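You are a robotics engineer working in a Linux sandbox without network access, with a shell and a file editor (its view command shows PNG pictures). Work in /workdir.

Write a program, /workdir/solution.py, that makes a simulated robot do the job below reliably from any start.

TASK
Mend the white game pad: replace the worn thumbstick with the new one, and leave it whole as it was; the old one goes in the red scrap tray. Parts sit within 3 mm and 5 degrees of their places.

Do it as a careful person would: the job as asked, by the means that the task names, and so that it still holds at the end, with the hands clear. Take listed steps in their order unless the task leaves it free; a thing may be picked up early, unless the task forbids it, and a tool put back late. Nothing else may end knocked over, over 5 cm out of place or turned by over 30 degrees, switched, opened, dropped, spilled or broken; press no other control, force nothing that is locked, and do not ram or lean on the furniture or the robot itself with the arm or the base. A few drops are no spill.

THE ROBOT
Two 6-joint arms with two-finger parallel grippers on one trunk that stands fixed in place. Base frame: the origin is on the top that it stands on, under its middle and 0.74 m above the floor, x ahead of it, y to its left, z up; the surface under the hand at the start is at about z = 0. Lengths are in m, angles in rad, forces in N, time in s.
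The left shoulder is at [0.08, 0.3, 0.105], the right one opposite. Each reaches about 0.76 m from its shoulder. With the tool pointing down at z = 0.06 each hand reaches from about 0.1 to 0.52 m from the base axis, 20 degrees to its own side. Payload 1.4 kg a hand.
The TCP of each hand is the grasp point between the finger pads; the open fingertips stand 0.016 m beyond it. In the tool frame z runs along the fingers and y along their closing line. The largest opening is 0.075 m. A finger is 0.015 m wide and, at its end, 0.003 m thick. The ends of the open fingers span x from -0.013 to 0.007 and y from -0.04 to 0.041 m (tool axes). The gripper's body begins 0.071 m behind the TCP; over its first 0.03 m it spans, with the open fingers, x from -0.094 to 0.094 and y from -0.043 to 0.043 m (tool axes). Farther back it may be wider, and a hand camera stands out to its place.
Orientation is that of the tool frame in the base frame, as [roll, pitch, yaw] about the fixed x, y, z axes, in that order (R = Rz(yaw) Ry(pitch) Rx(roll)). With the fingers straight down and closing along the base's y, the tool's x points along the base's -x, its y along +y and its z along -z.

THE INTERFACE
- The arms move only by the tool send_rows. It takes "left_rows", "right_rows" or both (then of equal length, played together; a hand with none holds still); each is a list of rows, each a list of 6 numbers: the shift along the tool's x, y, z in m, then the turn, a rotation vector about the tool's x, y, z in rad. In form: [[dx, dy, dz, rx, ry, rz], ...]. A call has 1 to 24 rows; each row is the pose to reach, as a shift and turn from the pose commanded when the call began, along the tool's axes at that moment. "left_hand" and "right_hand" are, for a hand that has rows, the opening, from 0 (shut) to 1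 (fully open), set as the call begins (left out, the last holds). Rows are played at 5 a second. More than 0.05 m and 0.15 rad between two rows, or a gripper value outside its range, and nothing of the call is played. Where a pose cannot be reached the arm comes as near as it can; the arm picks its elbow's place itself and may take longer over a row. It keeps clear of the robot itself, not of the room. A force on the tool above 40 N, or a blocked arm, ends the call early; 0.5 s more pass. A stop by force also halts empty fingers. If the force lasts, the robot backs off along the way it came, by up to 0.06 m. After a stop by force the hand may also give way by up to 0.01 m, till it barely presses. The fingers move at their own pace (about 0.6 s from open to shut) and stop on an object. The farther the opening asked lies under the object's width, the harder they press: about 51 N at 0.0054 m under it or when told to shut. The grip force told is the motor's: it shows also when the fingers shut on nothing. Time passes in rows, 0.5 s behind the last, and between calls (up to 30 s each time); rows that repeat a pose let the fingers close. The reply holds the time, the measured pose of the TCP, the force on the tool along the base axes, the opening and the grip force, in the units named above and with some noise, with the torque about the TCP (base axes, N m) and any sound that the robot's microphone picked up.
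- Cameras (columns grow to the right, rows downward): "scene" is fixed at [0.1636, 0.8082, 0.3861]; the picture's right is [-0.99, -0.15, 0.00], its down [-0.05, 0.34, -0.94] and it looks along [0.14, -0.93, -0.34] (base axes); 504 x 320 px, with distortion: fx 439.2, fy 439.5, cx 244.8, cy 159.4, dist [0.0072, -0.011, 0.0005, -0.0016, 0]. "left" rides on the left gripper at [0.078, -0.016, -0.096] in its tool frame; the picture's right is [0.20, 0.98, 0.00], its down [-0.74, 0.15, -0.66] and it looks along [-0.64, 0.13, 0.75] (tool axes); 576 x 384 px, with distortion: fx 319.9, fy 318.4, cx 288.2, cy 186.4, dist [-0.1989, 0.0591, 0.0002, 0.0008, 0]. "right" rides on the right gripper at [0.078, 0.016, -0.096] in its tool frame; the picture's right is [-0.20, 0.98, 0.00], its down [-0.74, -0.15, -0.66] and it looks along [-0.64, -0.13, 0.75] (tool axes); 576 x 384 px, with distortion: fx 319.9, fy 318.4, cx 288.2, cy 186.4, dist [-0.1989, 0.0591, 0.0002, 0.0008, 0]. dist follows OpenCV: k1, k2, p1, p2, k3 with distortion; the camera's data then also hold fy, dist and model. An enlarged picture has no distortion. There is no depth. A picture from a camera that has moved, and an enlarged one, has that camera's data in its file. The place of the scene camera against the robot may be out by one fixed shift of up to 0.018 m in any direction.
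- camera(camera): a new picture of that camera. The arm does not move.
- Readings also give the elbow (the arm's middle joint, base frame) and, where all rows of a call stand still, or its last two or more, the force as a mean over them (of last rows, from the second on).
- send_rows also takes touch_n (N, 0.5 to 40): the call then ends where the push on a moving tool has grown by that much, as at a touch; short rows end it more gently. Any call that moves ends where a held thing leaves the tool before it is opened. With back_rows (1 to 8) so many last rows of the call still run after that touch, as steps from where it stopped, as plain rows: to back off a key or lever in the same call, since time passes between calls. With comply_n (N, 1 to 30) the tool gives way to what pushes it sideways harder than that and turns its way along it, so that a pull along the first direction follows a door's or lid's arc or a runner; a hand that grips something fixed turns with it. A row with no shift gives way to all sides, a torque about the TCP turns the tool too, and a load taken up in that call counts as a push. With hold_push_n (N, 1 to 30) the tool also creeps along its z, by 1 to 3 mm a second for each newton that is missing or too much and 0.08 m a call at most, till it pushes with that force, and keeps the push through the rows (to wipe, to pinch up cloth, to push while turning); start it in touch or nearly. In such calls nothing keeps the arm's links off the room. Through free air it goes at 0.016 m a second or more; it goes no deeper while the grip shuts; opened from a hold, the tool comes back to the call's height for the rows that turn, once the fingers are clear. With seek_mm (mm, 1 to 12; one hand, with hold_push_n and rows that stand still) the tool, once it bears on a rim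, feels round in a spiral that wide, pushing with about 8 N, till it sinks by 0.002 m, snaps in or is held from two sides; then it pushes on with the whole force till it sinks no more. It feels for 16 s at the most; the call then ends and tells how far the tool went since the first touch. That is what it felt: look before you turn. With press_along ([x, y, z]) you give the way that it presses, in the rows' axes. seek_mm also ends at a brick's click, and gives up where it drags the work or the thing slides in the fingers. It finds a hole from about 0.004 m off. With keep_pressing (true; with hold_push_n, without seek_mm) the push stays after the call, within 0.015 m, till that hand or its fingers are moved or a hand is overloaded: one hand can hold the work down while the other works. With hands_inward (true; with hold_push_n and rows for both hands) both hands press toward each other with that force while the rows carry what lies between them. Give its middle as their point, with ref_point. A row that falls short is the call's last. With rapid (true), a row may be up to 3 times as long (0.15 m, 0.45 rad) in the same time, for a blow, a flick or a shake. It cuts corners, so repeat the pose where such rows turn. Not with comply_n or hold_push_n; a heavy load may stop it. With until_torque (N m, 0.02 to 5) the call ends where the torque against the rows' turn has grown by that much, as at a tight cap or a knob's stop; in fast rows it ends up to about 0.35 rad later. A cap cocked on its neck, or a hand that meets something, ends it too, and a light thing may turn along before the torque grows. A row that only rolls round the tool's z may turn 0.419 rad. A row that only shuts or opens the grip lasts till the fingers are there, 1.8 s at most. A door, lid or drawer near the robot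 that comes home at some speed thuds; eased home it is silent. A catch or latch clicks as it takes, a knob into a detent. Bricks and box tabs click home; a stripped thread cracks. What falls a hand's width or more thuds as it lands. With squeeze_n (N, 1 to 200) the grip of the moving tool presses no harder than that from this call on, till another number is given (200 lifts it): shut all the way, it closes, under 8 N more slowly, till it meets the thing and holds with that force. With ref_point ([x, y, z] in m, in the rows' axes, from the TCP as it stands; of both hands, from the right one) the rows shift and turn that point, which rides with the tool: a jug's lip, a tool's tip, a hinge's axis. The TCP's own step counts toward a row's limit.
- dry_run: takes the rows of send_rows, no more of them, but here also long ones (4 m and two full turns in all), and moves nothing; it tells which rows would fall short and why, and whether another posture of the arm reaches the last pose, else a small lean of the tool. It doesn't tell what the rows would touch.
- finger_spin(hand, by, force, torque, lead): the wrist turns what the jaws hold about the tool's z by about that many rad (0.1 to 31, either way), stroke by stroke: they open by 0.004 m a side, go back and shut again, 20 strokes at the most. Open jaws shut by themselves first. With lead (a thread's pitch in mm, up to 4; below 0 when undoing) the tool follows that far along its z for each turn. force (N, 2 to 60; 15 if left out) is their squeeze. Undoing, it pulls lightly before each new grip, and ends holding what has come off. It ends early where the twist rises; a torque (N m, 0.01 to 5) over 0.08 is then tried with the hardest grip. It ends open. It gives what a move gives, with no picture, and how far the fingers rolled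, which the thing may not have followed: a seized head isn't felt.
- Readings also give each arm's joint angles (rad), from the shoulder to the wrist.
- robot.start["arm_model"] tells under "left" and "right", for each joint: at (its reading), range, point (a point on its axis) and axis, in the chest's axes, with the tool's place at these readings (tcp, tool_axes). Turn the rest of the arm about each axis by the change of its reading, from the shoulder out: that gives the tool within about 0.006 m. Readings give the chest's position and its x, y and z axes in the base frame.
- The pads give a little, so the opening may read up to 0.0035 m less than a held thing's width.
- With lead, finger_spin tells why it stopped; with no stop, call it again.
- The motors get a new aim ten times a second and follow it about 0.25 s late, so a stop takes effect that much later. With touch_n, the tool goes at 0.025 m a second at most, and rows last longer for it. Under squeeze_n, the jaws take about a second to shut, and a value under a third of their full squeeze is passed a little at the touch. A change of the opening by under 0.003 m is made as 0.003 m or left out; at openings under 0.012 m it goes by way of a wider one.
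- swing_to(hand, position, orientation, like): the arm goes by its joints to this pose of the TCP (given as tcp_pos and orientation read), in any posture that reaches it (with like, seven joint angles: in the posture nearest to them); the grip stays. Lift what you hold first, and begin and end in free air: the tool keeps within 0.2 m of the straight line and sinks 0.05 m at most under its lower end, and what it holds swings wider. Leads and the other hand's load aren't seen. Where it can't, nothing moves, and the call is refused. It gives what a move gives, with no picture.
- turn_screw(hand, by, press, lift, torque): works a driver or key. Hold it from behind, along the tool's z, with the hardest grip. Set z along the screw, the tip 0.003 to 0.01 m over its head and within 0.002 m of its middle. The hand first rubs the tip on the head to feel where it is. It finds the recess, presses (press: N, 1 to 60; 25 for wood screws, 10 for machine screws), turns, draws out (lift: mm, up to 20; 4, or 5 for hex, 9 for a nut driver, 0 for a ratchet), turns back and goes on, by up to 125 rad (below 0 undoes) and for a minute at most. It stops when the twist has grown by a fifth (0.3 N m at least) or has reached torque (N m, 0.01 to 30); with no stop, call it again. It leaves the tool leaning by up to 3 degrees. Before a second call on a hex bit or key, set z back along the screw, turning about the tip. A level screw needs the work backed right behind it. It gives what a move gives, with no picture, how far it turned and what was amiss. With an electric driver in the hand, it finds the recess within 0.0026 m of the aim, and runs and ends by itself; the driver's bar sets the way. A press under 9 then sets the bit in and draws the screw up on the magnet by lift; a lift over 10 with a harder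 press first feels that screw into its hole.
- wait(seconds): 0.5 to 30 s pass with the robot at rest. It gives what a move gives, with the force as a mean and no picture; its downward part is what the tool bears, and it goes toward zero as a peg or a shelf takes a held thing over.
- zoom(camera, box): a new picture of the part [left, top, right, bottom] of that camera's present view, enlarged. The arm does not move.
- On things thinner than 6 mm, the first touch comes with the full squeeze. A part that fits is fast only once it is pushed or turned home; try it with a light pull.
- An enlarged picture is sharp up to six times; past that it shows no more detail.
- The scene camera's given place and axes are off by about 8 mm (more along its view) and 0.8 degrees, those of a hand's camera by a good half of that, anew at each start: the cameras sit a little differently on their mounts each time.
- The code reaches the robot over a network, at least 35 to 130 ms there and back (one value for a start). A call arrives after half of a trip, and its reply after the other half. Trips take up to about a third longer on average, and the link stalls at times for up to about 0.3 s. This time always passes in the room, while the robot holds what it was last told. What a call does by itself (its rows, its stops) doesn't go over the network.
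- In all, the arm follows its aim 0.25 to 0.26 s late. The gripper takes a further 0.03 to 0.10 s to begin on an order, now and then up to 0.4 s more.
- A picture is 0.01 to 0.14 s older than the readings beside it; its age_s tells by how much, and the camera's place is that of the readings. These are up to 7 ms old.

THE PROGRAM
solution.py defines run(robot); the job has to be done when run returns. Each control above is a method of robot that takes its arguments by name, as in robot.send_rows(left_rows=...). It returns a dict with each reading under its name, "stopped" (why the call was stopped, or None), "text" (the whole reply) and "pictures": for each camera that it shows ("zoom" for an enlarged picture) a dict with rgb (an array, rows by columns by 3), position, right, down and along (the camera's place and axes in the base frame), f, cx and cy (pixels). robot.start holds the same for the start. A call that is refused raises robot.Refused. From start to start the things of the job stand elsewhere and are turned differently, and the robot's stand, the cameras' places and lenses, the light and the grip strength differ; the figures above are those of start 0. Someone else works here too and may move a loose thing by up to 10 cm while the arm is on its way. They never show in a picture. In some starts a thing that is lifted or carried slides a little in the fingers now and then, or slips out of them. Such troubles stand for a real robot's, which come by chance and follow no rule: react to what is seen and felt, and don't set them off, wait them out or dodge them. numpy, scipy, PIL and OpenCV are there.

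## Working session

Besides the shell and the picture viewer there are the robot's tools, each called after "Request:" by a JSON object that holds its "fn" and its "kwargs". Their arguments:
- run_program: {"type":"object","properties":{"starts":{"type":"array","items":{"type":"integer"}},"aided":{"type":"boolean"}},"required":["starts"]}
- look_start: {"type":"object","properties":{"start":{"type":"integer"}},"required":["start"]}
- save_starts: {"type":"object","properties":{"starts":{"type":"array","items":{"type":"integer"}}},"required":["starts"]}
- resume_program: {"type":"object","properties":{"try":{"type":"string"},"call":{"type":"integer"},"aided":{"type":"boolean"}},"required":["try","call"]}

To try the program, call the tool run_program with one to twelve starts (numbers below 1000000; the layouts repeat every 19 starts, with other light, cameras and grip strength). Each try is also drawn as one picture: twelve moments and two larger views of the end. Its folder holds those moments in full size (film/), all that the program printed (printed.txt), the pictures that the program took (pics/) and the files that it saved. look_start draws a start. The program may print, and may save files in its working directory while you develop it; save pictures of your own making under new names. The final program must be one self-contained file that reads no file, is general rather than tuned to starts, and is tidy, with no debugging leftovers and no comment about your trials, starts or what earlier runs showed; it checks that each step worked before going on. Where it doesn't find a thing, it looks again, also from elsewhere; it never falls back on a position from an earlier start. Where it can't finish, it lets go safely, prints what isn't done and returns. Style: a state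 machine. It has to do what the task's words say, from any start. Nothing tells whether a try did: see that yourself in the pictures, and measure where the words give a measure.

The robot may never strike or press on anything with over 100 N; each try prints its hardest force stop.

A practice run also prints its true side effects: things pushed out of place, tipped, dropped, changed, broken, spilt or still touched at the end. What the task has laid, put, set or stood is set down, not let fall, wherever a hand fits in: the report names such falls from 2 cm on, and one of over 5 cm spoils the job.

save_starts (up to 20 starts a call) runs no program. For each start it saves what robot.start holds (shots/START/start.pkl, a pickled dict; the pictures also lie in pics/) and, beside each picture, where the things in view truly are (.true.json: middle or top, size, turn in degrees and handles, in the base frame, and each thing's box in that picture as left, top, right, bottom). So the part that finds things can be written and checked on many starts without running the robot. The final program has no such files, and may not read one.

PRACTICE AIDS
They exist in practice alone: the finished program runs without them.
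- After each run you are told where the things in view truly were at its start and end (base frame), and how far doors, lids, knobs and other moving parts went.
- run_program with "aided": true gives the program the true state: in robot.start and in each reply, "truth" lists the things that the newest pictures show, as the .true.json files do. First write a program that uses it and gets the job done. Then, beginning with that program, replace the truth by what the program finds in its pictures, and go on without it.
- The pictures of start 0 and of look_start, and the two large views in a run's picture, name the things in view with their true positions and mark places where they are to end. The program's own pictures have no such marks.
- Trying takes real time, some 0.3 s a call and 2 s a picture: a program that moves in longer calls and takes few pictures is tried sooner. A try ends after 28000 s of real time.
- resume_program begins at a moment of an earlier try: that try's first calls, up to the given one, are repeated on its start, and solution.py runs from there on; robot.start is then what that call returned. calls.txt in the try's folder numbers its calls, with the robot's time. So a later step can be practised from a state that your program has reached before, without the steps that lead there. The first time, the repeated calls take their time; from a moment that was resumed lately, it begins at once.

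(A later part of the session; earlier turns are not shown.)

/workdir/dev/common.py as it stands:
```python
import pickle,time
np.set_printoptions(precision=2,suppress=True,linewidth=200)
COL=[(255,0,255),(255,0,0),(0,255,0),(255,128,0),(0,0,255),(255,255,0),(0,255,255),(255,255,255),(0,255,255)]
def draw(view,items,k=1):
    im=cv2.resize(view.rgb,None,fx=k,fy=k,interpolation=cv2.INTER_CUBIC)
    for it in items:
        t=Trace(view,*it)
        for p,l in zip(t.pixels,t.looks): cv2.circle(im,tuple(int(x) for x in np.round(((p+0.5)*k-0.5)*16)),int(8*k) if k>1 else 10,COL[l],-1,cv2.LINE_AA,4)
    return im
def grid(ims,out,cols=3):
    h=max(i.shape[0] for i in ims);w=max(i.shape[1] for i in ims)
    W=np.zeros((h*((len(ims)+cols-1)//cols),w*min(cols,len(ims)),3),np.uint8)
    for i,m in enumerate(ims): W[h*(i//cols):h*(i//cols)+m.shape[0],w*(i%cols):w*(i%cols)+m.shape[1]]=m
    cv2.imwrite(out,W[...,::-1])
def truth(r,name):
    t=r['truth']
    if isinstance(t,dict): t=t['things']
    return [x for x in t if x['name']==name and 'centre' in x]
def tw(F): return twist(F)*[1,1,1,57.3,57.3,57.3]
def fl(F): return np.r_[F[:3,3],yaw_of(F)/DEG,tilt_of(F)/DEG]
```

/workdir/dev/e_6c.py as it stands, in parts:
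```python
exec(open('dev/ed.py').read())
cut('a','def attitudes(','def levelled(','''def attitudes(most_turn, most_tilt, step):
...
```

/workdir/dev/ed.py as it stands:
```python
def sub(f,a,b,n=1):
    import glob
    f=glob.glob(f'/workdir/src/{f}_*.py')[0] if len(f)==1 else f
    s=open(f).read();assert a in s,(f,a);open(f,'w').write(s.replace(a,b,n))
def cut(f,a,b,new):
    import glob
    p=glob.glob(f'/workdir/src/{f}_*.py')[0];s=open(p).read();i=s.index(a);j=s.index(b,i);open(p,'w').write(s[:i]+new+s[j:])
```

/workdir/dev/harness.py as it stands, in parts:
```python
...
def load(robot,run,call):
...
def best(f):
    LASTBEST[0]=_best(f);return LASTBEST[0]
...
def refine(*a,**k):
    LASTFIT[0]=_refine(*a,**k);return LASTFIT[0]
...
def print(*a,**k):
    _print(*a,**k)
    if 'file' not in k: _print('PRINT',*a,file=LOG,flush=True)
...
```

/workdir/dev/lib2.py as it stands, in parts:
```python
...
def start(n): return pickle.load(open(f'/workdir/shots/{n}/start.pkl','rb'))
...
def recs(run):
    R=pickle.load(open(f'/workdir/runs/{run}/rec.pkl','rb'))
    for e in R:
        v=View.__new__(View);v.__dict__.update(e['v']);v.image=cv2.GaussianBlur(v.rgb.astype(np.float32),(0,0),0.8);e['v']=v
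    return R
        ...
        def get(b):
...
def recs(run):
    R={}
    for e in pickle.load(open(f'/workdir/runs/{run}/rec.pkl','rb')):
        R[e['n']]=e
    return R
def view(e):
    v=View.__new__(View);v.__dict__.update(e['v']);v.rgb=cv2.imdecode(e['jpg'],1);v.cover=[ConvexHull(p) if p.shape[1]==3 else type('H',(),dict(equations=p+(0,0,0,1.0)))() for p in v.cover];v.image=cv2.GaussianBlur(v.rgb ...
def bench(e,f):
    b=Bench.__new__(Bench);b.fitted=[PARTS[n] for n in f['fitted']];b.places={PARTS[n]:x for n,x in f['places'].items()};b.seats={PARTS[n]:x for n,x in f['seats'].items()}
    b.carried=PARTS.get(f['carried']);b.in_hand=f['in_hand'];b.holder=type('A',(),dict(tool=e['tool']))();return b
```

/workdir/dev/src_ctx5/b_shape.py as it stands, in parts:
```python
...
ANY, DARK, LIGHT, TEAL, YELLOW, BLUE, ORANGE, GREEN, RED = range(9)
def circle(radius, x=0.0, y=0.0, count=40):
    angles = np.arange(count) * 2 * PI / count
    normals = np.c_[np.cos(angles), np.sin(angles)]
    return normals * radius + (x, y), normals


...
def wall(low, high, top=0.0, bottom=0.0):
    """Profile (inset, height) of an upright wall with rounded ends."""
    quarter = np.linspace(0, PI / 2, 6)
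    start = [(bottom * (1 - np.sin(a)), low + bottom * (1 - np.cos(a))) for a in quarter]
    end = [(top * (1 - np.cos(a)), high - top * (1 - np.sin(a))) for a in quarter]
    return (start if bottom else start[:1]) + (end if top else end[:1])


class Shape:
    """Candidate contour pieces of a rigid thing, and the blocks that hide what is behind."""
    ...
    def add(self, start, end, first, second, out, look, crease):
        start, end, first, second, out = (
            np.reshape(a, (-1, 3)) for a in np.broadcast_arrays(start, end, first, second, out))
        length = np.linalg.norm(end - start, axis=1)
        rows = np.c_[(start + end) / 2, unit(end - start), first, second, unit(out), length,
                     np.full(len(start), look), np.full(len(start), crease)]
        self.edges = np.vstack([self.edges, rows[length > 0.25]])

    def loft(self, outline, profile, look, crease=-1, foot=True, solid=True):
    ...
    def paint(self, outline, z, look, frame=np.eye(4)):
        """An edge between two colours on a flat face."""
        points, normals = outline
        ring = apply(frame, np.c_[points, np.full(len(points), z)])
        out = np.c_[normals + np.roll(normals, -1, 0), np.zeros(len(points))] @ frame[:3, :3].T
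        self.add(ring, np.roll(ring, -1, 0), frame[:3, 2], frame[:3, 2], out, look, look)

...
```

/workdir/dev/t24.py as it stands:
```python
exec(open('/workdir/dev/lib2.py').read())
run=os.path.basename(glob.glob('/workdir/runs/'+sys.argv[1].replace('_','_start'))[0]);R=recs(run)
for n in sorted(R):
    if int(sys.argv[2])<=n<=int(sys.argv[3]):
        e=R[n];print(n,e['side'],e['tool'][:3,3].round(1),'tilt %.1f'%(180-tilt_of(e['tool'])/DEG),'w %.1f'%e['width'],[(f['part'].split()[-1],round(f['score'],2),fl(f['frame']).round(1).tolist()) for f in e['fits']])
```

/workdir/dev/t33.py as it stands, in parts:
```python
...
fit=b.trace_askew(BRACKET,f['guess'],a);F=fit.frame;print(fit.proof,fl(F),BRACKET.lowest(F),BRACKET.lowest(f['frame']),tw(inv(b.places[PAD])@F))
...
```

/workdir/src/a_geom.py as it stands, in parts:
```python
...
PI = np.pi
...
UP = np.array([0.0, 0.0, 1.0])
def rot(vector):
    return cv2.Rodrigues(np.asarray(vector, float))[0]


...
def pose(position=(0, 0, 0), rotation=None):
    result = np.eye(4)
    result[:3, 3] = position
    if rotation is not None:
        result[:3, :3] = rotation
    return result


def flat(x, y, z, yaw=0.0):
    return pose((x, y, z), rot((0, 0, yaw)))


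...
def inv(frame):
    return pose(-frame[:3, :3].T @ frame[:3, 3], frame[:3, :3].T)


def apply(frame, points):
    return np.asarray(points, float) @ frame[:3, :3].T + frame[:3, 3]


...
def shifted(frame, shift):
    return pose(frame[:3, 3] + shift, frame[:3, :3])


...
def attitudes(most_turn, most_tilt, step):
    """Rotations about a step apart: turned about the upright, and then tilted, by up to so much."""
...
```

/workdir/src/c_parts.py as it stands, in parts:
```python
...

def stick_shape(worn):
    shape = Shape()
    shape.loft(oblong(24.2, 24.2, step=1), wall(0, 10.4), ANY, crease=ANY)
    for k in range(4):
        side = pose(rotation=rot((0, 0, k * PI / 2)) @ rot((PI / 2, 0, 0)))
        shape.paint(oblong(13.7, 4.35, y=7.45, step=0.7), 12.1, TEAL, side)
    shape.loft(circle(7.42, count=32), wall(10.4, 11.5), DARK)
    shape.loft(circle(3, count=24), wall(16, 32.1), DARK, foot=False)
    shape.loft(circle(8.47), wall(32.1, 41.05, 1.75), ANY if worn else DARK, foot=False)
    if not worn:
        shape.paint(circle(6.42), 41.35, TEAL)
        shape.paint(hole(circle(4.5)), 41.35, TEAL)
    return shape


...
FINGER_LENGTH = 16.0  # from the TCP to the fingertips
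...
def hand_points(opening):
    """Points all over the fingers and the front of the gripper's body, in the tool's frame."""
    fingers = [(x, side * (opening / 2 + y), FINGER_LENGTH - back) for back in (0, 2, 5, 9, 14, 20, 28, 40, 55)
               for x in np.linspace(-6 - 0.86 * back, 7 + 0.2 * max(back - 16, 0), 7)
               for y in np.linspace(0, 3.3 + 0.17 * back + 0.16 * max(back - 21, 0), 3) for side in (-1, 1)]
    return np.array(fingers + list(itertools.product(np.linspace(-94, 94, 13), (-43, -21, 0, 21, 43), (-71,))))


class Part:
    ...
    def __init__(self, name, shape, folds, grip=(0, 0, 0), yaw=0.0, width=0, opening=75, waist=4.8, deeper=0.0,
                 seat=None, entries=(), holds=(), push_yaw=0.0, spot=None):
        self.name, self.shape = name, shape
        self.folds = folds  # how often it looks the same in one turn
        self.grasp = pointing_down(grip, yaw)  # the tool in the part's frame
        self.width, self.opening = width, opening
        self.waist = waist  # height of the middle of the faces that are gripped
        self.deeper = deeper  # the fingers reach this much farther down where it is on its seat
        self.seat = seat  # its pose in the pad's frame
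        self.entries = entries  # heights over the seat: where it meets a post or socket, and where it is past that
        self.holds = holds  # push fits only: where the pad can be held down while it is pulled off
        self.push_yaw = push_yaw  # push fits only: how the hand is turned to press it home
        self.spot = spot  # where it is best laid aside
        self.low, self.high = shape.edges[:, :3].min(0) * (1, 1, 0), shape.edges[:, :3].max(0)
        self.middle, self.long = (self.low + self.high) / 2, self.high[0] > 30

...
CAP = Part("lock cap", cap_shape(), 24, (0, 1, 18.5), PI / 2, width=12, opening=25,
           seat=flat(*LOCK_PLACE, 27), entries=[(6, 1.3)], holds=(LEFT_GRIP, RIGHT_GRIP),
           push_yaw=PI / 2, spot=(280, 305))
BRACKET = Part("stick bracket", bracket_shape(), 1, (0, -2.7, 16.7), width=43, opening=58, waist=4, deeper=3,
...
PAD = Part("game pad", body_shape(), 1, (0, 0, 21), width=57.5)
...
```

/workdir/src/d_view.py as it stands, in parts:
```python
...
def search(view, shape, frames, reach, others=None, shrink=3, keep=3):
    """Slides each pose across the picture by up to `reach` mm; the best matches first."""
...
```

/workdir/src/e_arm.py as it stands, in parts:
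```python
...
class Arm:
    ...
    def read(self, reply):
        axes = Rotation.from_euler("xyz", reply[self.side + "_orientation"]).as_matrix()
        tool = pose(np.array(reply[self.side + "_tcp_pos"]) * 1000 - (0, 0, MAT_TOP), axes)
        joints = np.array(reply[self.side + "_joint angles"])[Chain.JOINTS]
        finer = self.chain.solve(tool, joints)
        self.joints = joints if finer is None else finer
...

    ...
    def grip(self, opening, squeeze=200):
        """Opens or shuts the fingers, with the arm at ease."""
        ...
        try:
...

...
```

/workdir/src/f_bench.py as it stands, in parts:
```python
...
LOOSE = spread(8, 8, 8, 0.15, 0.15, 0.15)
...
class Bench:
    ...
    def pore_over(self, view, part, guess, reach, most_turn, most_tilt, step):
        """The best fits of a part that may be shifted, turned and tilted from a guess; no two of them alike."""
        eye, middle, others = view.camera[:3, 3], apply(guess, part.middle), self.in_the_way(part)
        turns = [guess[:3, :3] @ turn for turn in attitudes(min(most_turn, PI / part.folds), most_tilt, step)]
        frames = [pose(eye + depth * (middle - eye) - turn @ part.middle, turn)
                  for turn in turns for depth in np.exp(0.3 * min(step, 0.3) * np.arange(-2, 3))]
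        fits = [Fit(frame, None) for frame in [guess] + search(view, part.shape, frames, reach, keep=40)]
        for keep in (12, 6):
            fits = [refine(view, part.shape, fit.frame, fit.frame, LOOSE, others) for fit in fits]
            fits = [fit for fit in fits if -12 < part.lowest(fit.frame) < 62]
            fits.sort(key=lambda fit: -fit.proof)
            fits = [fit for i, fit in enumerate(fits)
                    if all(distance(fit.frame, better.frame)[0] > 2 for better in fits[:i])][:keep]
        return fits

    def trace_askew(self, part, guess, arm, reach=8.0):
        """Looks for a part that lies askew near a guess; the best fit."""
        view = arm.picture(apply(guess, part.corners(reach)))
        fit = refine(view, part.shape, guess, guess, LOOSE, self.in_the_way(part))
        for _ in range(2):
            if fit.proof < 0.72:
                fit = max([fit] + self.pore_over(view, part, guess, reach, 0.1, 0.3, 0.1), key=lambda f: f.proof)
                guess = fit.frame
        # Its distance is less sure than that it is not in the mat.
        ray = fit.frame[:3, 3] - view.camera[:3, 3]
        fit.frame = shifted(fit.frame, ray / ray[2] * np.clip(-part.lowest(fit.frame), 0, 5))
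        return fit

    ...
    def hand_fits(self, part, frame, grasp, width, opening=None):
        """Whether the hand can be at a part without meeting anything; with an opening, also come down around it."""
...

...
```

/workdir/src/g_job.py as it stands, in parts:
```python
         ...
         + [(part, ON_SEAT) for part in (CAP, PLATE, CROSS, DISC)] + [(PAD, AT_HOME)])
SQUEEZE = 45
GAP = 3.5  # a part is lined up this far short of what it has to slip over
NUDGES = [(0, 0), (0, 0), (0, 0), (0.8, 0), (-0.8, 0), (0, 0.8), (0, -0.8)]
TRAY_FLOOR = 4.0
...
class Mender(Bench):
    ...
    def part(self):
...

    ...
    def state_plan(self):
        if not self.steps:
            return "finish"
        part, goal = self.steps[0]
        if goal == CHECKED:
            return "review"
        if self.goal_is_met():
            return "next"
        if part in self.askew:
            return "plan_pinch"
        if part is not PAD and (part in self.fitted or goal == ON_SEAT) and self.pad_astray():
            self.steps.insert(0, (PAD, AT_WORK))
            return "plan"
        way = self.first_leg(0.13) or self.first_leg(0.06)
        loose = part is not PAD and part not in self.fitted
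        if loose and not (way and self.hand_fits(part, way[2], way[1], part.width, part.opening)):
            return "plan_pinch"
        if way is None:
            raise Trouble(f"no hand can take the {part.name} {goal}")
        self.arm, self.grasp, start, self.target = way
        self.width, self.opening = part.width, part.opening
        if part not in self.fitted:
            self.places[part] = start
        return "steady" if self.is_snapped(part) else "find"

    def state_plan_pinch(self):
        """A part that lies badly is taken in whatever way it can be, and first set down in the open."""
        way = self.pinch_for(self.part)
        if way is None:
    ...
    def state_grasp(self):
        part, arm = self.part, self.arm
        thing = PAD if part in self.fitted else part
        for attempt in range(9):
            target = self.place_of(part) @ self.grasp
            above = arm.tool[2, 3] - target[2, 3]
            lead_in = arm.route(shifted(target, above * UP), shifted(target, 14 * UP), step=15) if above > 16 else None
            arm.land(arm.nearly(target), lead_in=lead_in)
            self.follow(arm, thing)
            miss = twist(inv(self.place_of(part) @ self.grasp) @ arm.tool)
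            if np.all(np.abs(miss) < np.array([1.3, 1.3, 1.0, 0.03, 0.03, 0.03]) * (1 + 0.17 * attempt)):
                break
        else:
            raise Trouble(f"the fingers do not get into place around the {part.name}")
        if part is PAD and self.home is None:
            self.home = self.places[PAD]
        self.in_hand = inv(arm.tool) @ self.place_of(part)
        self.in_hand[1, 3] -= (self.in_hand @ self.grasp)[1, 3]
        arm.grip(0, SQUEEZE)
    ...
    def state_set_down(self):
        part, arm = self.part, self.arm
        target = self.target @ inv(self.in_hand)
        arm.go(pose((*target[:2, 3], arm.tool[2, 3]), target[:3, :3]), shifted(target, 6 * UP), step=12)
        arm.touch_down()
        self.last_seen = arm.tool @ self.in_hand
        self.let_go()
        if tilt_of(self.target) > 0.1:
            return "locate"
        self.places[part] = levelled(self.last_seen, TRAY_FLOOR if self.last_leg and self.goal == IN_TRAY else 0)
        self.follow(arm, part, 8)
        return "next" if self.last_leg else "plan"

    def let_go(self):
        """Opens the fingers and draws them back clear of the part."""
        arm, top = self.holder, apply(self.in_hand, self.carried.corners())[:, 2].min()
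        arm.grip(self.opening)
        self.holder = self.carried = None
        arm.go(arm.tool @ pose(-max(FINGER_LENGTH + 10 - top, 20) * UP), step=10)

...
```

```bash
cd /workdir && python3 -c "
import cv2,numpy as np
ims=[cv2.imread('runs/046_start54/film/'+f) for f in ('02_746s.png','05_929s.png','09_1223s.png','01_657s.png')]
print(ims[0].shape)
h,w=ims[0].shape[:2]
ims=[cv2.resize(i[int(h*.2):,int(w*.15):int(w*.65)],None,fx=2.5*504/w,fy=2.5*504/w,interpolation=cv2.INTER_CUBIC) for i in ims]
cv2.imwrite('dev/m.png',np.vstack([np.hstack(ims[:2]),np.hstack(ims[2:])]))
"; python3 dev/t24.py 046_54 409 423
```

```text
(400, 640, 3)
409 left [278.5 301.6  55.2] tilt 33.3 w 26.3 [('cap', np.float64(0.59), [267.9, 311.4, 5.8, -40.3, 89.9]), ('cap', np.float64(0.59), [268.0, 311.4, 5.7, -39.7, 89.5])]
411 left [278.9 302.3  36.7] tilt 34.3 w 26.0 [('cap', np.float64(0.73), [268.0, 310.7, -3.6, -45.4, 89.4])]
413 left [279.6 306.3  37. ] tilt 35.5 w 26.0 [('cap', np.float64(0.74), [265.7, 310.9, -4.0, -39.3, 89.5])]
415 left [276.7 302.6  35.3] tilt 34.6 w 26.0 [('cap', np.float64(0.72), [266.7, 311.1, -4.8, -33.7, 89.6])]
417 left [275.2 301.5  33.9] tilt 33.9 w 26.3 [('cap', np.float64(0.74), [267.7, 311.8, -4.6, -28.0, 89.3])]
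419 left [274.2 301.   35.2] tilt 33.7 w 25.5 [('cap', np.float64(0.75), [268.5, 312.4, -4.5, -22.3, 89.2])]
421 left [272.3 299.8  37.3] tilt 35.4 w 25.5 [('cap', np.float64(0.56), [266.2, 311.6, 2.6, -28.7, 90.0]), ('cap', np.float64(0.56), [266.2, 311.6, 2.6, -17.6, 90.0])]
423 left [271. 299.  43.] tilt 38.2 w 25.2 []
```

View /workdir/dev/m.png

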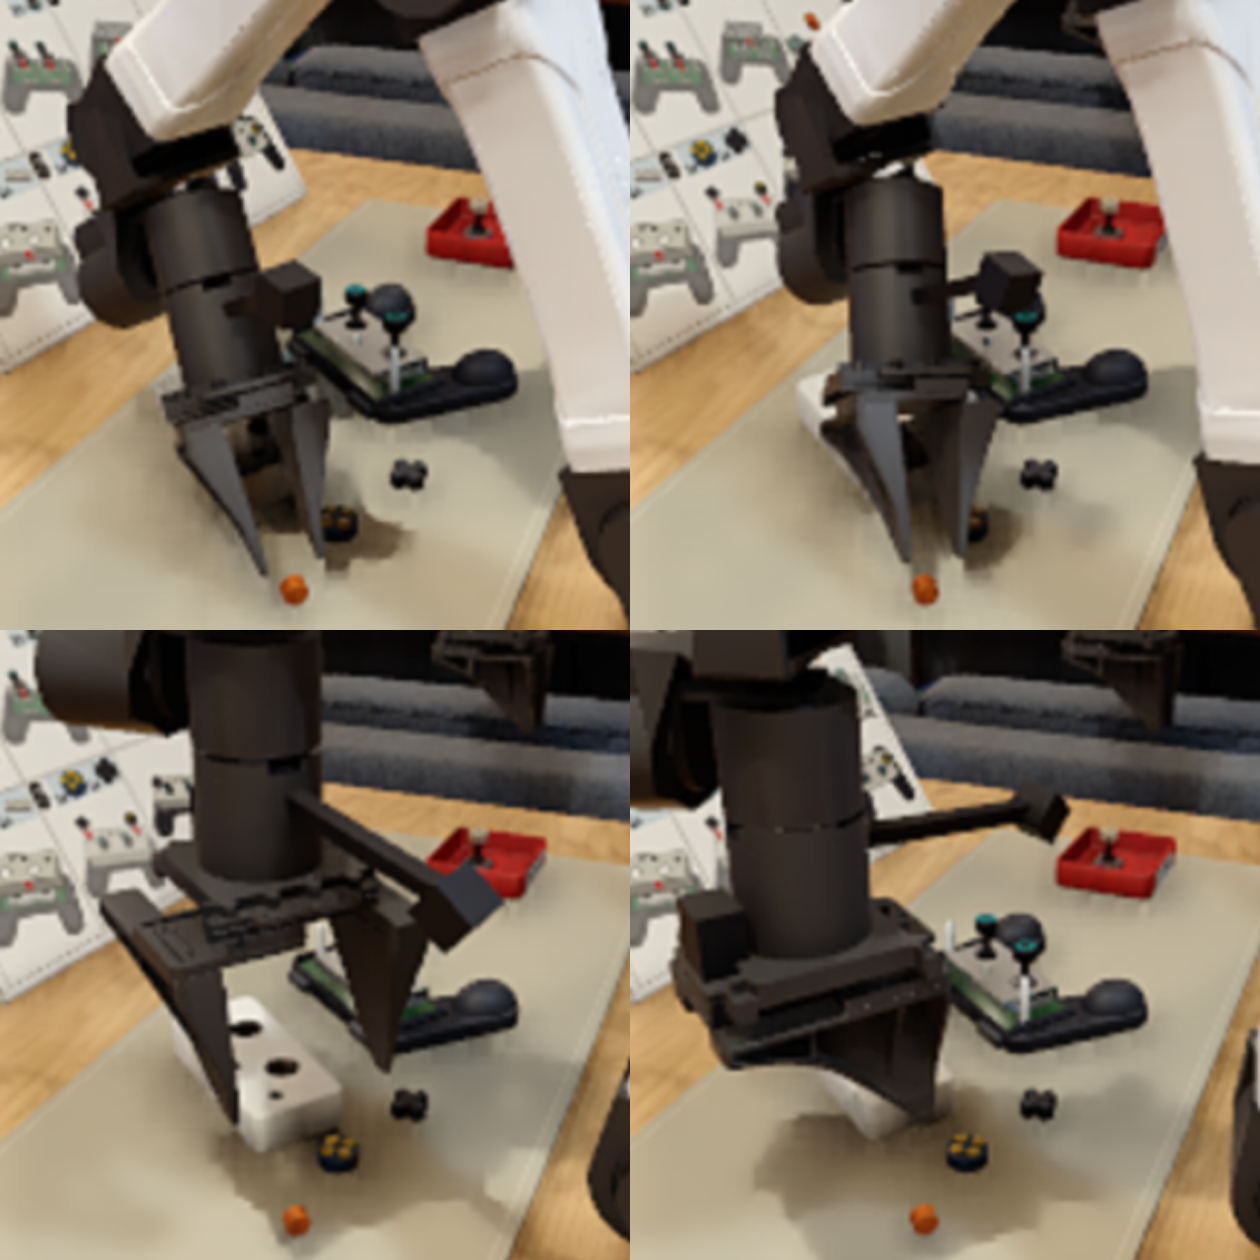

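```bash
cd /workdir && cat dev/lib2.py | head -30; ls shots | head; cat > dev/t34.py <<'E'
exec(open('/workdir/dev/lib2.py').read())
import pickle
ims=[]
for s in (0,1):
    st=pickle.load(open(f'shots/{s}/start.pkl','rb'));p=st['pictures']['scene']
    R=np.c_[p['right'],p['down'],p['along']];cam=pose(np.array(p['position'])*1000,R)
    tool=pose(np.array(st['left_tcp_pos'])*1000,Rotation.from_euler('xyz',st['left_orientation']).as_matrix())
    K=np.array([[p['f'],0,p['cx']],[0,p.get('fy',p['f']),p['cy']],[0,0,1]])
    def pr(P): return cv2.projectPoints(apply(inv(cam)@tool,P),np.zeros(3),np.zeros(3),K,np.array(p['dist']))[0][:,0]
    k=5;im=cv2.resize((255*(p['rgb']/255.)**0.55).astype(np.uint8),None,fx=k,fy=k,interpolation=cv2.INTER_CUBIC)
    P=hand_points(75);P=P[P[:,1]>0]
    for u in pr(P): cv2.circle(im,tuple(int(x) for x in (u+0.5)*k),2,(255,0,0),-1)
    c=(pr(np.array([[0.,0,-50]]))[0]*k).astype(int)
    x0=max(c[0]-450,0);y0=max(c[1]-400,0)
    ims.append(im[y0:y0+800,x0:x0+850])
grid(ims,'dev/m.png',2)
E
python3 dev/t34.py
```

```text
import pickle,json,sys,time,glob,os
for f in sorted(glob.glob('/workdir/src/[a-z]_*.py'))+['/workdir/dev/common.py']: exec(open(f).read())
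def start(n): return pickle.load(open(f'/workdir/shots/{n}/start.pkl','rb'))
def chain(side,n=0):
    s=start(n);return Chain(s['arm_model'][side],s['chest position'])
def recs(run):
    R=pickle.load(open(f'/workdir/runs/{run}/rec.pkl','rb'))
    for e in R:
        v=View.__new__(View);v.__dict__.update(e['v']);v.image=cv2.GaussianBlur(v.rgb.astype(np.float32),(0,0),0.8);e['v']=v
    return R
def ortho(v,F,z,ext=(-100,100,-95,45),k=4,step=10):
    xs=np.arange(ext[0],ext[1],1/k);ys=np.arange(ext[3],ext[2],-1/k)
    X,Y=np.meshgrid(xs,ys);P=apply(F,np.stack([X,Y,X*0+z],-1))
    im=cv2.remap(v.rgb,v.pixels(P).astype(np.float32),None,cv2.INTER_CUBIC)
    im=(255*(im/255.)**0.6).astype(np.uint8)
    for x in range(int(np.ceil(ext[0]/step))*step,ext[1],step):
        for y in range(int(np.ceil(ext[2]/step))*step,ext[3],step):
            cv2.circle(im,(int((x-ext[0])*k),int((ext[3]-y)*k)),2 if x%50==0 and y%50==0 else 1,(255,0,0),-1)
    return im
def bundle(P,free,items,reaches=(8,8,5,5,3,3,2,2),psig=1.5,verbose=True):
    """items: list of dict(views, build(P)->Shape, frame, others)"""
    P=dict(P);P00=dict(P)
    for reach in reaches:
        cache={}
        def get(b):
            if b not in cache:
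                S=b(P);D=[]
                for k in free:
                    for eps in (1e-3,-1e-3):
                        Q=dict(P);Q[k]+=eps;S2=b(Q)
0
1
10
11
12
13
14
15
16
17
```

View /workdir/dev/m.png

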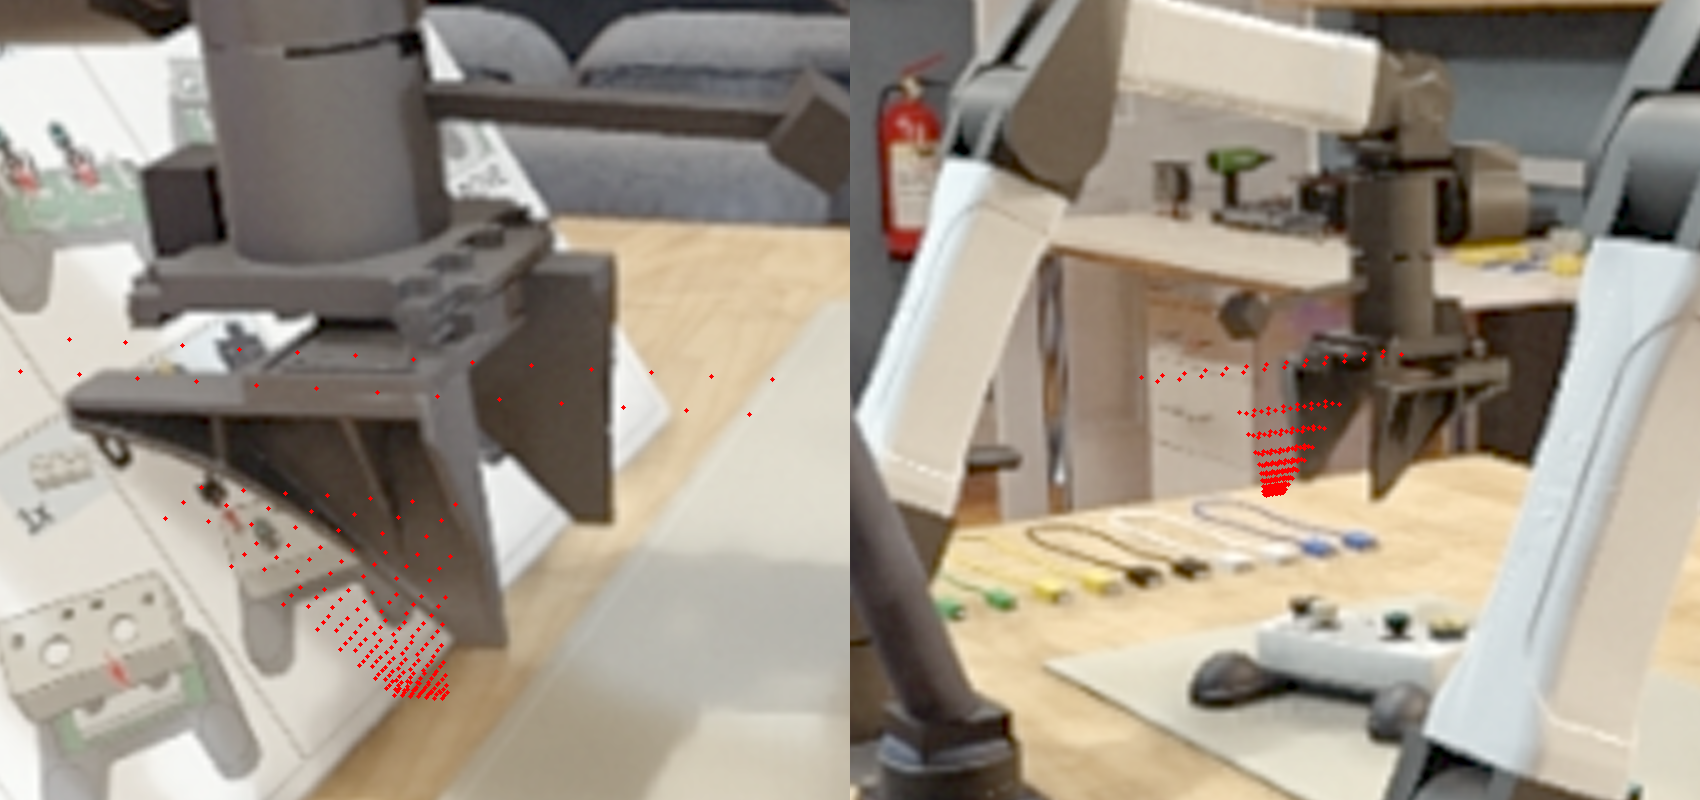

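```bash
cd /workdir && cat > dev/e_7a.py <<'E'
exec(open('dev/ed.py').read())
cut('c','    fingers = [(x, side * (opening / 2 + y)','    return np.array(fingers','''    rears = {0: -6, 2: -8, 5: -10, 9: -14, 14: -18, 20: -24, 28: -32, 38: -45, 48: -60, 56: -77, 63: -94}
    fingers = [(x, side * (opening / 2 + y), FINGER_LENGTH - back) for back, rear in rears.items()
               for x in np.linspace(rear, 7 + 0.2 * max(back - 16, 0), 7)
               for y in np.linspace(0, 3.3 + 0.17 * back + 0.16 * max(back - 21, 0), 3) for side in (-1, 1)]
''')
sub('c','''def stick_shape(worn):''','''def cap_marks():
    """The groove under its lid and the hole in its underside."""
    shape = Shape()
    points, normals = circle(6.55, count=64)
    ring, out = np.c_[points, np.full(64, 7.3)], np.c_[normals, np.zeros(64)]
    shape.add(ring, np.roll(ring, -1, 0), out, out, -UP, DARK, DARK)
    shape.paint(circle(3.2), 0, DARK, pose(rotation=rot((PI, 0, 0))))
    return shape


def stick_shape(worn):''')
sub('c','''                 seat=None, entries=(), holds=(), push_yaw=0.0, spot=None):
        self.name, self.shape = name, shape
''','''                 seat=None, entries=(), holds=(), push_yaw=0.0, spot=None, marks=Shape()):
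        self.name, self.shape = name, shape
        self.marked = shape + marks  # with faint edges that tell which way up it lies
''')
sub('c','push_yaw=PI / 2, spot=(280, 305))','push_yaw=PI / 2, spot=(280, 305), marks=cap_marks())')
sub('f','attitudes(min(most_turn, PI / part.folds), most_tilt, step)]','attitudes(most_turn, most_tilt, step)]')
sub('f','''        turns = [guess[:3, :3] @ turn for''','''        most_turn = min(most_turn, PI / part.folds) if part.folds <= 4 else 0
        turns = [guess[:3, :3] @ turn for''')
sub('f','search(view, part.shape, frames, reach, keep=40)]','search(view, part.marked, frames, reach, keep=40)]')
sub('f','[refine(view, part.shape, fit.frame','[refine(view, part.marked, fit.frame')
sub('f','fit = refine(view, part.shape, guess, guess, LOOSE','fit = refine(view, part.marked, guess, guess, LOOSE')
# wider opening on the mat
sub('g','''        loose = part is not PAD and part not in self.fitted
        if loose and not (way and self.hand_fits(part, way[2], way[1], part.width, part.opening)):
            return "plan_pinch"
''','''        self.width, self.opening = part.width, part.opening
        if part is not PAD and part not in self.fitted:
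            self.opening = next((opening for opening in (min(part.opening + WIDER, 75), part.opening)
                                 if way and self.hand_fits(part, way[2], way[1], part.width, opening)), None)
            if self.opening is None:
                self.opening = part.opening
                return "plan_pinch"
''')
sub('g','''        self.arm, self.grasp, start, self.target = way
        self.width, self.opening = part.width, part.opening
''','''        self.arm, self.grasp, start, self.target = way
''')
sub('g','SQUEEZE = 45\n','SQUEEZE = 45\nWIDER = 16  # on the open mat, the fingers open this much more\n')
sub('g','''        self.last_seen = arm.tool @ self.in_hand
        self.let_go()
''','''        self.last_seen = arm.tool @ self.in_hand
        self.let_go(WIDER)
''')
sub('g','def let_go(self):','def let_go(self, wider=0):')
sub('g','''        arm.grip(self.opening)
        self.holder''','''        arm.grip(self.width + self.part.opening - self.part.width + wider)
        self.holder''')
sub('g','''        for attempt in range(9):
            target = self.place_of''','''        across = 1.3 if part in self.fitted else 2.3  # a loose part slides to the middle
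        for attempt in range(9):
            target = self.place_of''')
sub('g','np.array([1.3, 1.3, 1.0,','np.array([1.3, across, 1.0,')
E
cat dev/ed.py; cp -r src dev/src_ctx6a; python3 dev/e_7a.py; cat dev/t33.py
```

```text
def sub(f,a,b,n=1):
    import glob
    f=glob.glob(f'/workdir/src/{f}_*.py')[0] if len(f)==1 else f
    s=open(f).read();assert a in s,(f,a);open(f,'w').write(s.replace(a,b,n))
def cut(f,a,b,new):
    import glob
    p=glob.glob(f'/workdir/src/{f}_*.py')[0];s=open(p).read();i=s.index(a);j=s.index(b,i);open(p,'w').write(s[:i]+new+s[j:])
exec(open('/workdir/dev/lib2.py').read())
R=recs('044_start54');ims=[]
class A:
    def picture(s,p): return s.v
for n in (378,381,383,384,386,389):
    e=R[n];f=e['fits'][0];b=bench(e,f);a=A();a.v=view(e);t=time.time()
    fit=b.trace_askew(BRACKET,f['guess'],a);print(n,'%.2f %.2f'%(fit.score,fit.share),fl(fit.frame).round(1),'%.1fs'%(time.time()-t))
    ims.append(draw(a.v,[(BRACKET.shape,fit.frame,b.in_the_way(BRACKET))],0.75))
grid(ims,'/workdir/dev/m.png',3)
R=recs('043_start52');e=R[222];f=e['fits'][0];b=bench(e,f);a=A();a.v=view(e)
fit=b.trace_askew(BRACKET,f['guess'],a);F=fit.frame;print(fit.proof,fl(F),BRACKET.lowest(F),BRACKET.lowest(f['frame']),tw(inv(b.places[PAD])@F))
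for x in (-20,0,20):
  for depth in (5,3,1,-1):
    for gap in (14,8):
        g=pointing_down((x,-2.7,4))@pose((0,0,depth-16));T=F@g
        sw=apply(T,np.vstack([hand_points(q) for q in np.linspace(43,45+gap,3)]))
        print(x,depth,gap,sw[:,2].min().round(1),b.in_the_way(BRACKET).hides(sw-.5*UP,SKY).sum(),BRACKET.shape.placed(F,True).hides(apply(T,hand_points(41+gap)),SKY).sum(),end=' | ')
  print()
```

```bash
cd /workdir && cat > dev/t35.py <<'E'
exec(open('/workdir/dev/lib2.py').read())
R=recs('046_start54');ims=[]
f0=R[393]['fits'][0]
for n in (386,393,396,399,409,415,433,435,441):
    e=R[n];b=bench(e,f0);v=view(e);t=time.time()
    fits=b.pore_over(v,CAP,flat(270,308,10),25,PI,PI,0.33)
    print(n,*['%.2f %s'%(f.proof,fl(f.frame).round(1)) for f in fits[:3]],'%.1fs'%(time.time()-t))
    ims.append(draw(v,[(CAP.marked,fits[0].frame)],1) if fits else v.rgb)
grid(ims,'/workdir/dev/m.png',3)
E
python3 dev/t35.py
```

```text
386 0.53 [270.2 311.6   5.9 -10.4  92.7] 0.52 [276.6 305.4   5.   -7.1  67.1] 0.40 [277.7 310.2  -2.5   1.2  80.2] 18.9s
393 0.79 [269.7 309.8  -0.    0.5  46.8] 0.76 [276.1 302.9  -0.9   5.   89. ] 0.74 [277.8 302.6  -4.5  -6.   86.6] 5.1s
396 0.75 [270.3 309.9  -0.3   4.1  46.8] 0.67 [275.1 303.8   3.1   6.5  87.1] 0.41 [273.2 308.7   4.2   0.6  34.7] 13.8s
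399 0.74 [274.2 304.6   5.3   6.9  90.4] 0.50 [273.  305.9   4.3  -3.3  76.5] 0.50 [267.4 312.1   4.8 -12.6  88.5] 14.3s
409 0.71 [274.8 303.8   5.    6.   89.4] 0.45 [273.5 305.3   3.8  -4.3  74.3] 0.45 [268.  311.4   5.    6.1  90.5] 16.1s
415 0.70 [273.  303.4   3.6   6.9  89.1] 0.53 [266.2 310.6  -4.7   6.3  89.4] 0.48 [266.9 310.2   3.2   2.6  84.8] 19.1s
433 0.83 [274.2 308.3  -4.8  -0.4  39.9] 0.82 [271.8 309.5  -0.1   0.4  42.7] 0.77 [279.9 302.3  -3.9  -6.4  86.9] 4.9s
435 0.74 [272.2 309.3  -0.4  -0.1  42. ] 0.69 [276.9 303.2   2.7   6.2  87.2] 0.41 [272.6 311.6  12.9  -0.2  88.4] 15.5s
441 0.72 [270.2 310.4   1.1  -2.4  60.7] 0.67 [275.8 303.9   3.6   6.9  88.5] 0.40 [277.7 309.4  -4.2  -7.7  73.6] 16.0s
```

View /workdir/dev/m.png

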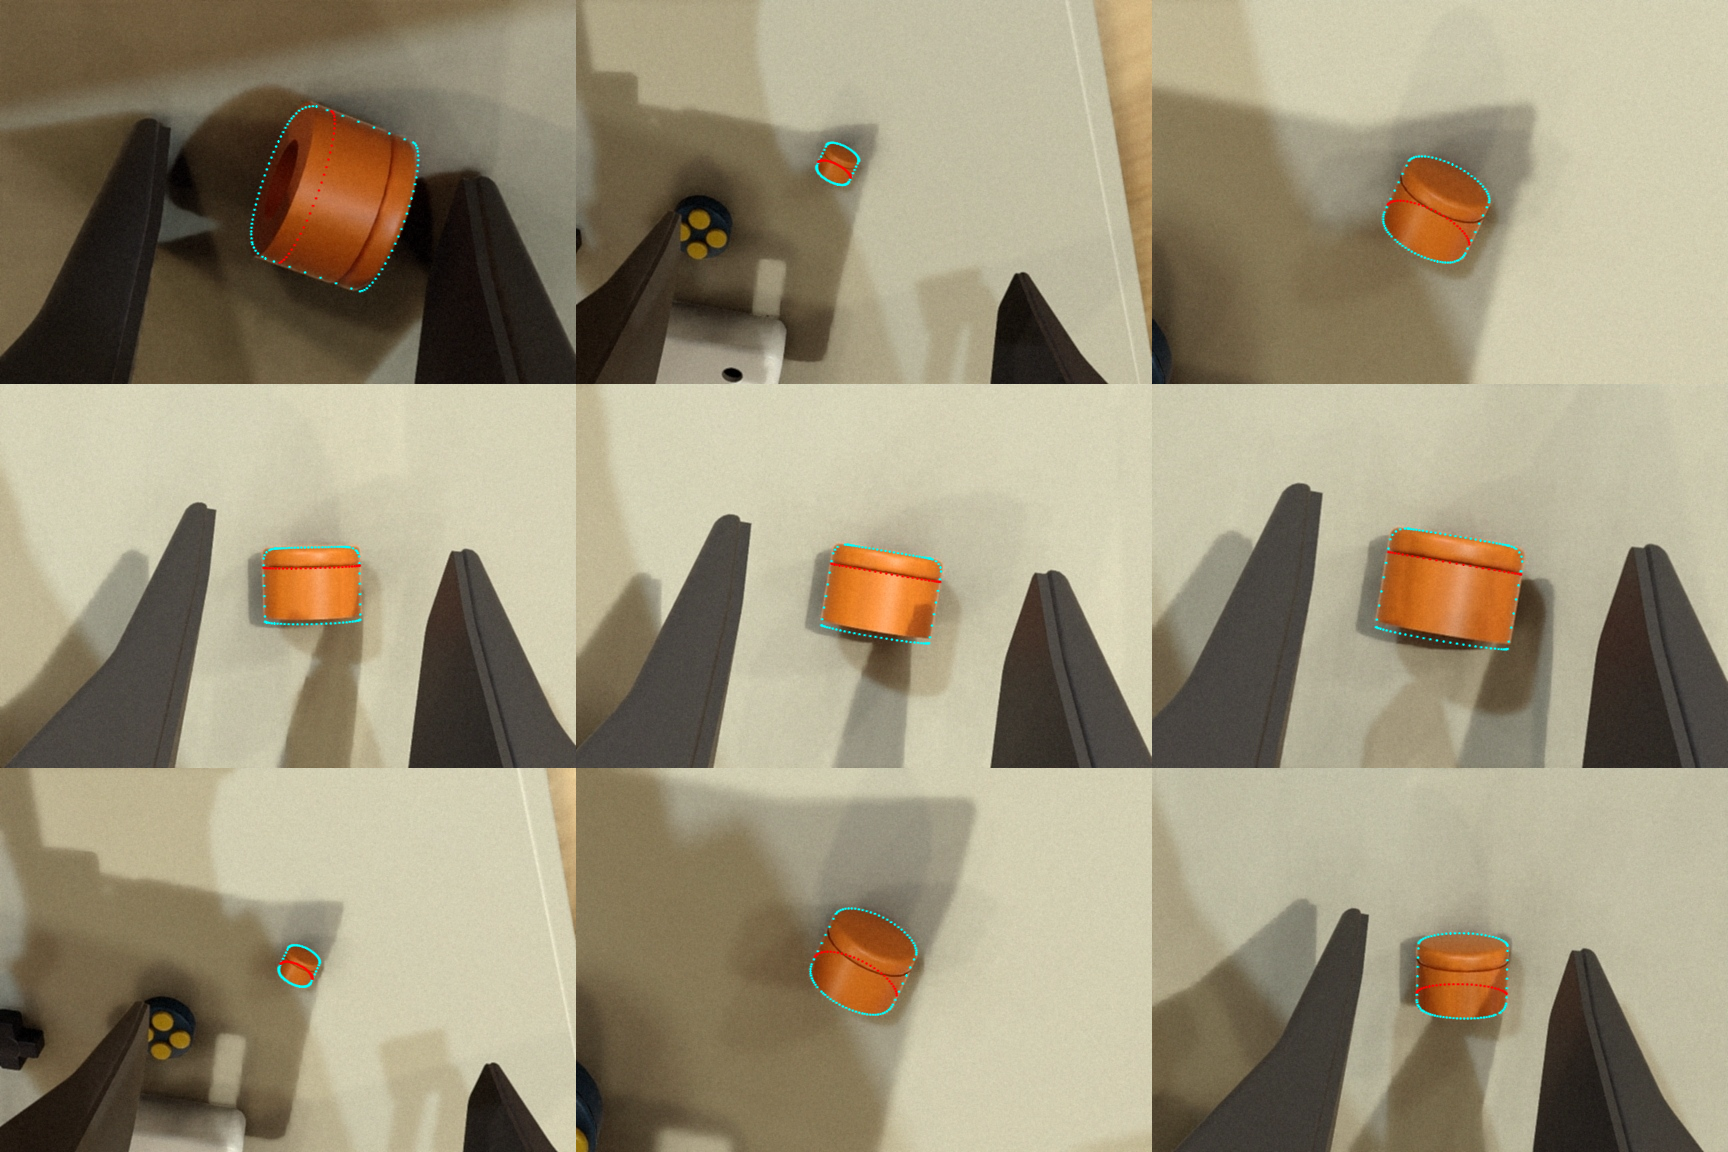

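```bash
cd /workdir && cat > dev/t36.py <<'E'
exec(open('/workdir/dev/lib2.py').read())
R=recs('046_start54')
f0=R[393]['fits'][0]
def mk(r,h,t,g):
    s=Shape();s.loft(circle(r,count=64),wall(0,h,t),ORANGE)
    p,n=circle(r+.05,count=64);ring,out=np.c_[p,np.full(64,g)],np.c_[n,np.zeros(64)]
    s.add(ring,np.roll(ring,-1,0),out,out,-UP,DARK,DARK);return s
e=R[409];b=bench(e,f0);F=b.pore_over(view(e),CAP,flat(270,308,10),25,PI,PI,0.33)[0].frame
V={n:view(R[n]) for n in (396,399,409,415,435,441)};G={}
for n,v in V.items():
    fs=[refine(v,CAP.marked,s,s,LOOSE) for s in search(v,CAP.marked,[F,shifted(F,3*UP),shifted(F,-3*UP)],8)]
    G[n]=best(fs).frame;print(n,best(fs).score,fl(G[n]))
P=[6.5,9.8,1.5,7.3]
def sc(P):
    s=mk(*P);return np.array([refine(V[n],s,G[n],G[n],LOOSE).score for n in V])
cur=sc(P);print(P,cur)
for it in range(3):
  for k in (1,2,3):
    for d in (-0.4,-0.2,0.2,0.4):
        Q=list(P);Q[k]+=d;c=sc(Q)
        if c.mean()>cur.mean(): P,cur=Q,c
  print(np.round(P,2),cur)
s=mk(*P)
grid([draw(V[n],[(s,refine(V[n],s,G[n],G[n],LOOSE).frame)],2)[180:600,350:850] for n in V],'/workdir/dev/m.png',3)
E
python3 dev/t36.py
```

```text
396 0.6722739485383231 [275.05 303.77   3.19   6.7   87.12]
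399 0.7419790044272542 [274.14 304.56   5.54   5.43  90.44]
409 0.7185882975664293 [274.84 303.81   5.12   6.68  89.46]
415 0.7035404161285909 [273.01 303.44   3.64   7.17  89.12]
435 0.6903740070127632 [276.82 303.23   2.91   6.72  87.29]
441 0.671293369726373 [275.79 303.86   3.75   7.2   88.49]
[6.5, 9.8, 1.5, 7.3] [0.67 0.73 0.72 0.7  0.69 0.67]
[6.5 9.8 0.9 7.3] [0.73 0.78 0.77 0.76 0.74 0.74]
[6.5 9.8 0.9 7.3] [0.73 0.78 0.77 0.76 0.74 0.74]
[6.5 9.8 0.9 7.3] [0.73 0.78 0.77 0.76 0.74 0.74]
```

View /workdir/dev/m.png

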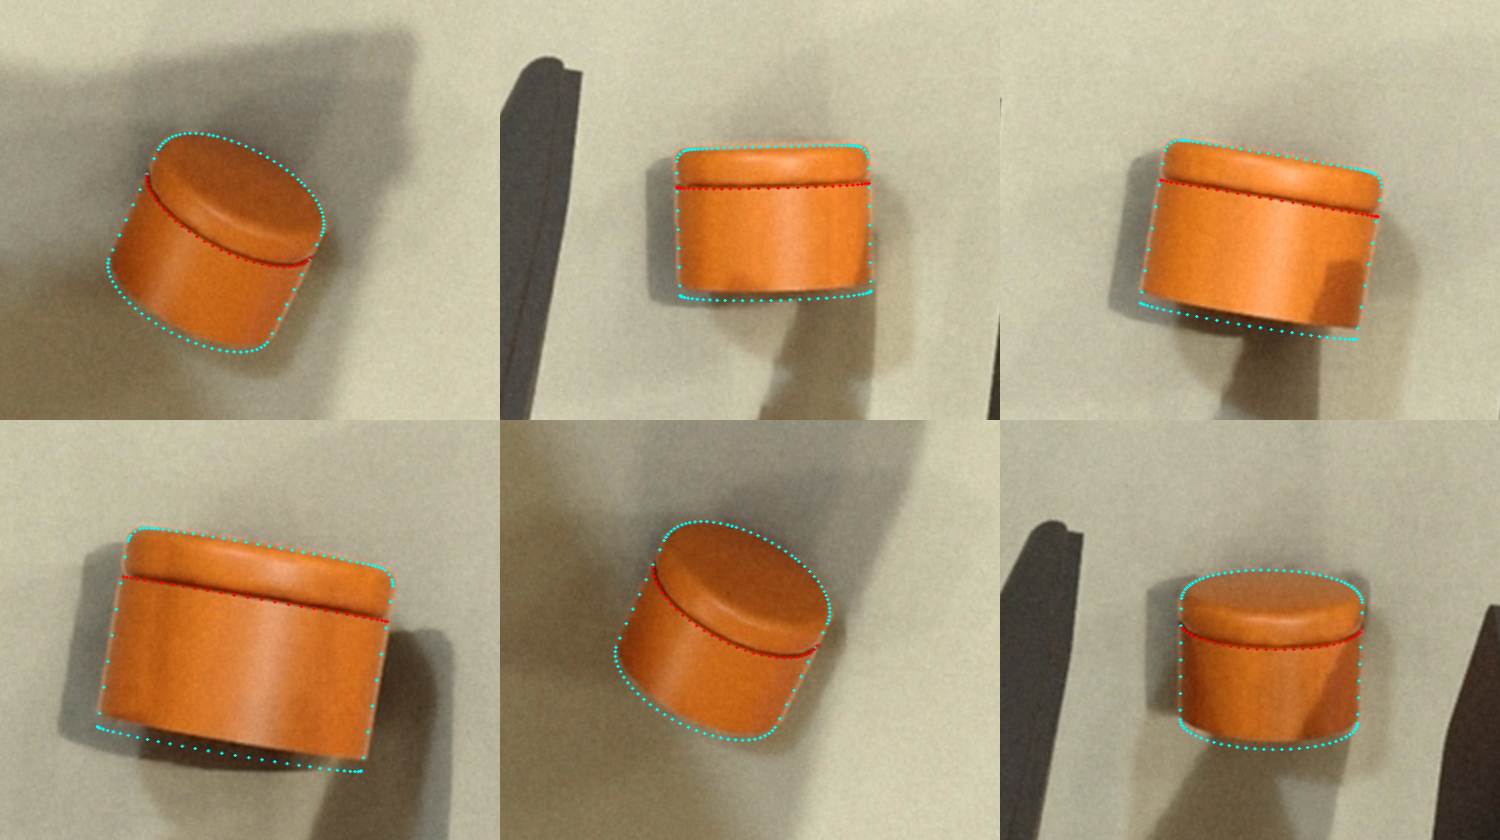

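```bash
cd /workdir && sed -i 's/^P=\[6.5,9.8,1.5,7.3\]/P=[6.5,9.1,0.9,6.6];G={n:g@pose((0,0,0.6)) for n,g in G.items()}/; s/(-0.4,-0.2,0.2,0.4)/(-0.2,-0.1,0.1,0.2)/' dev/t36.py && python3 dev/t36.py | tail -4
```

```text
[6.5, 9.1, 0.9, 6.6] [0.93 0.92 0.91 0.88 0.95 0.95]
[6.5 9.2 0.8 6.7] [0.96 0.95 0.93 0.92 0.97 0.97]
[6.5 9.2 0.8 6.7] [0.96 0.95 0.93 0.92 0.97 0.97]
[6.5 9.2 0.8 6.7] [0.96 0.95 0.93 0.92 0.97 0.97]
```

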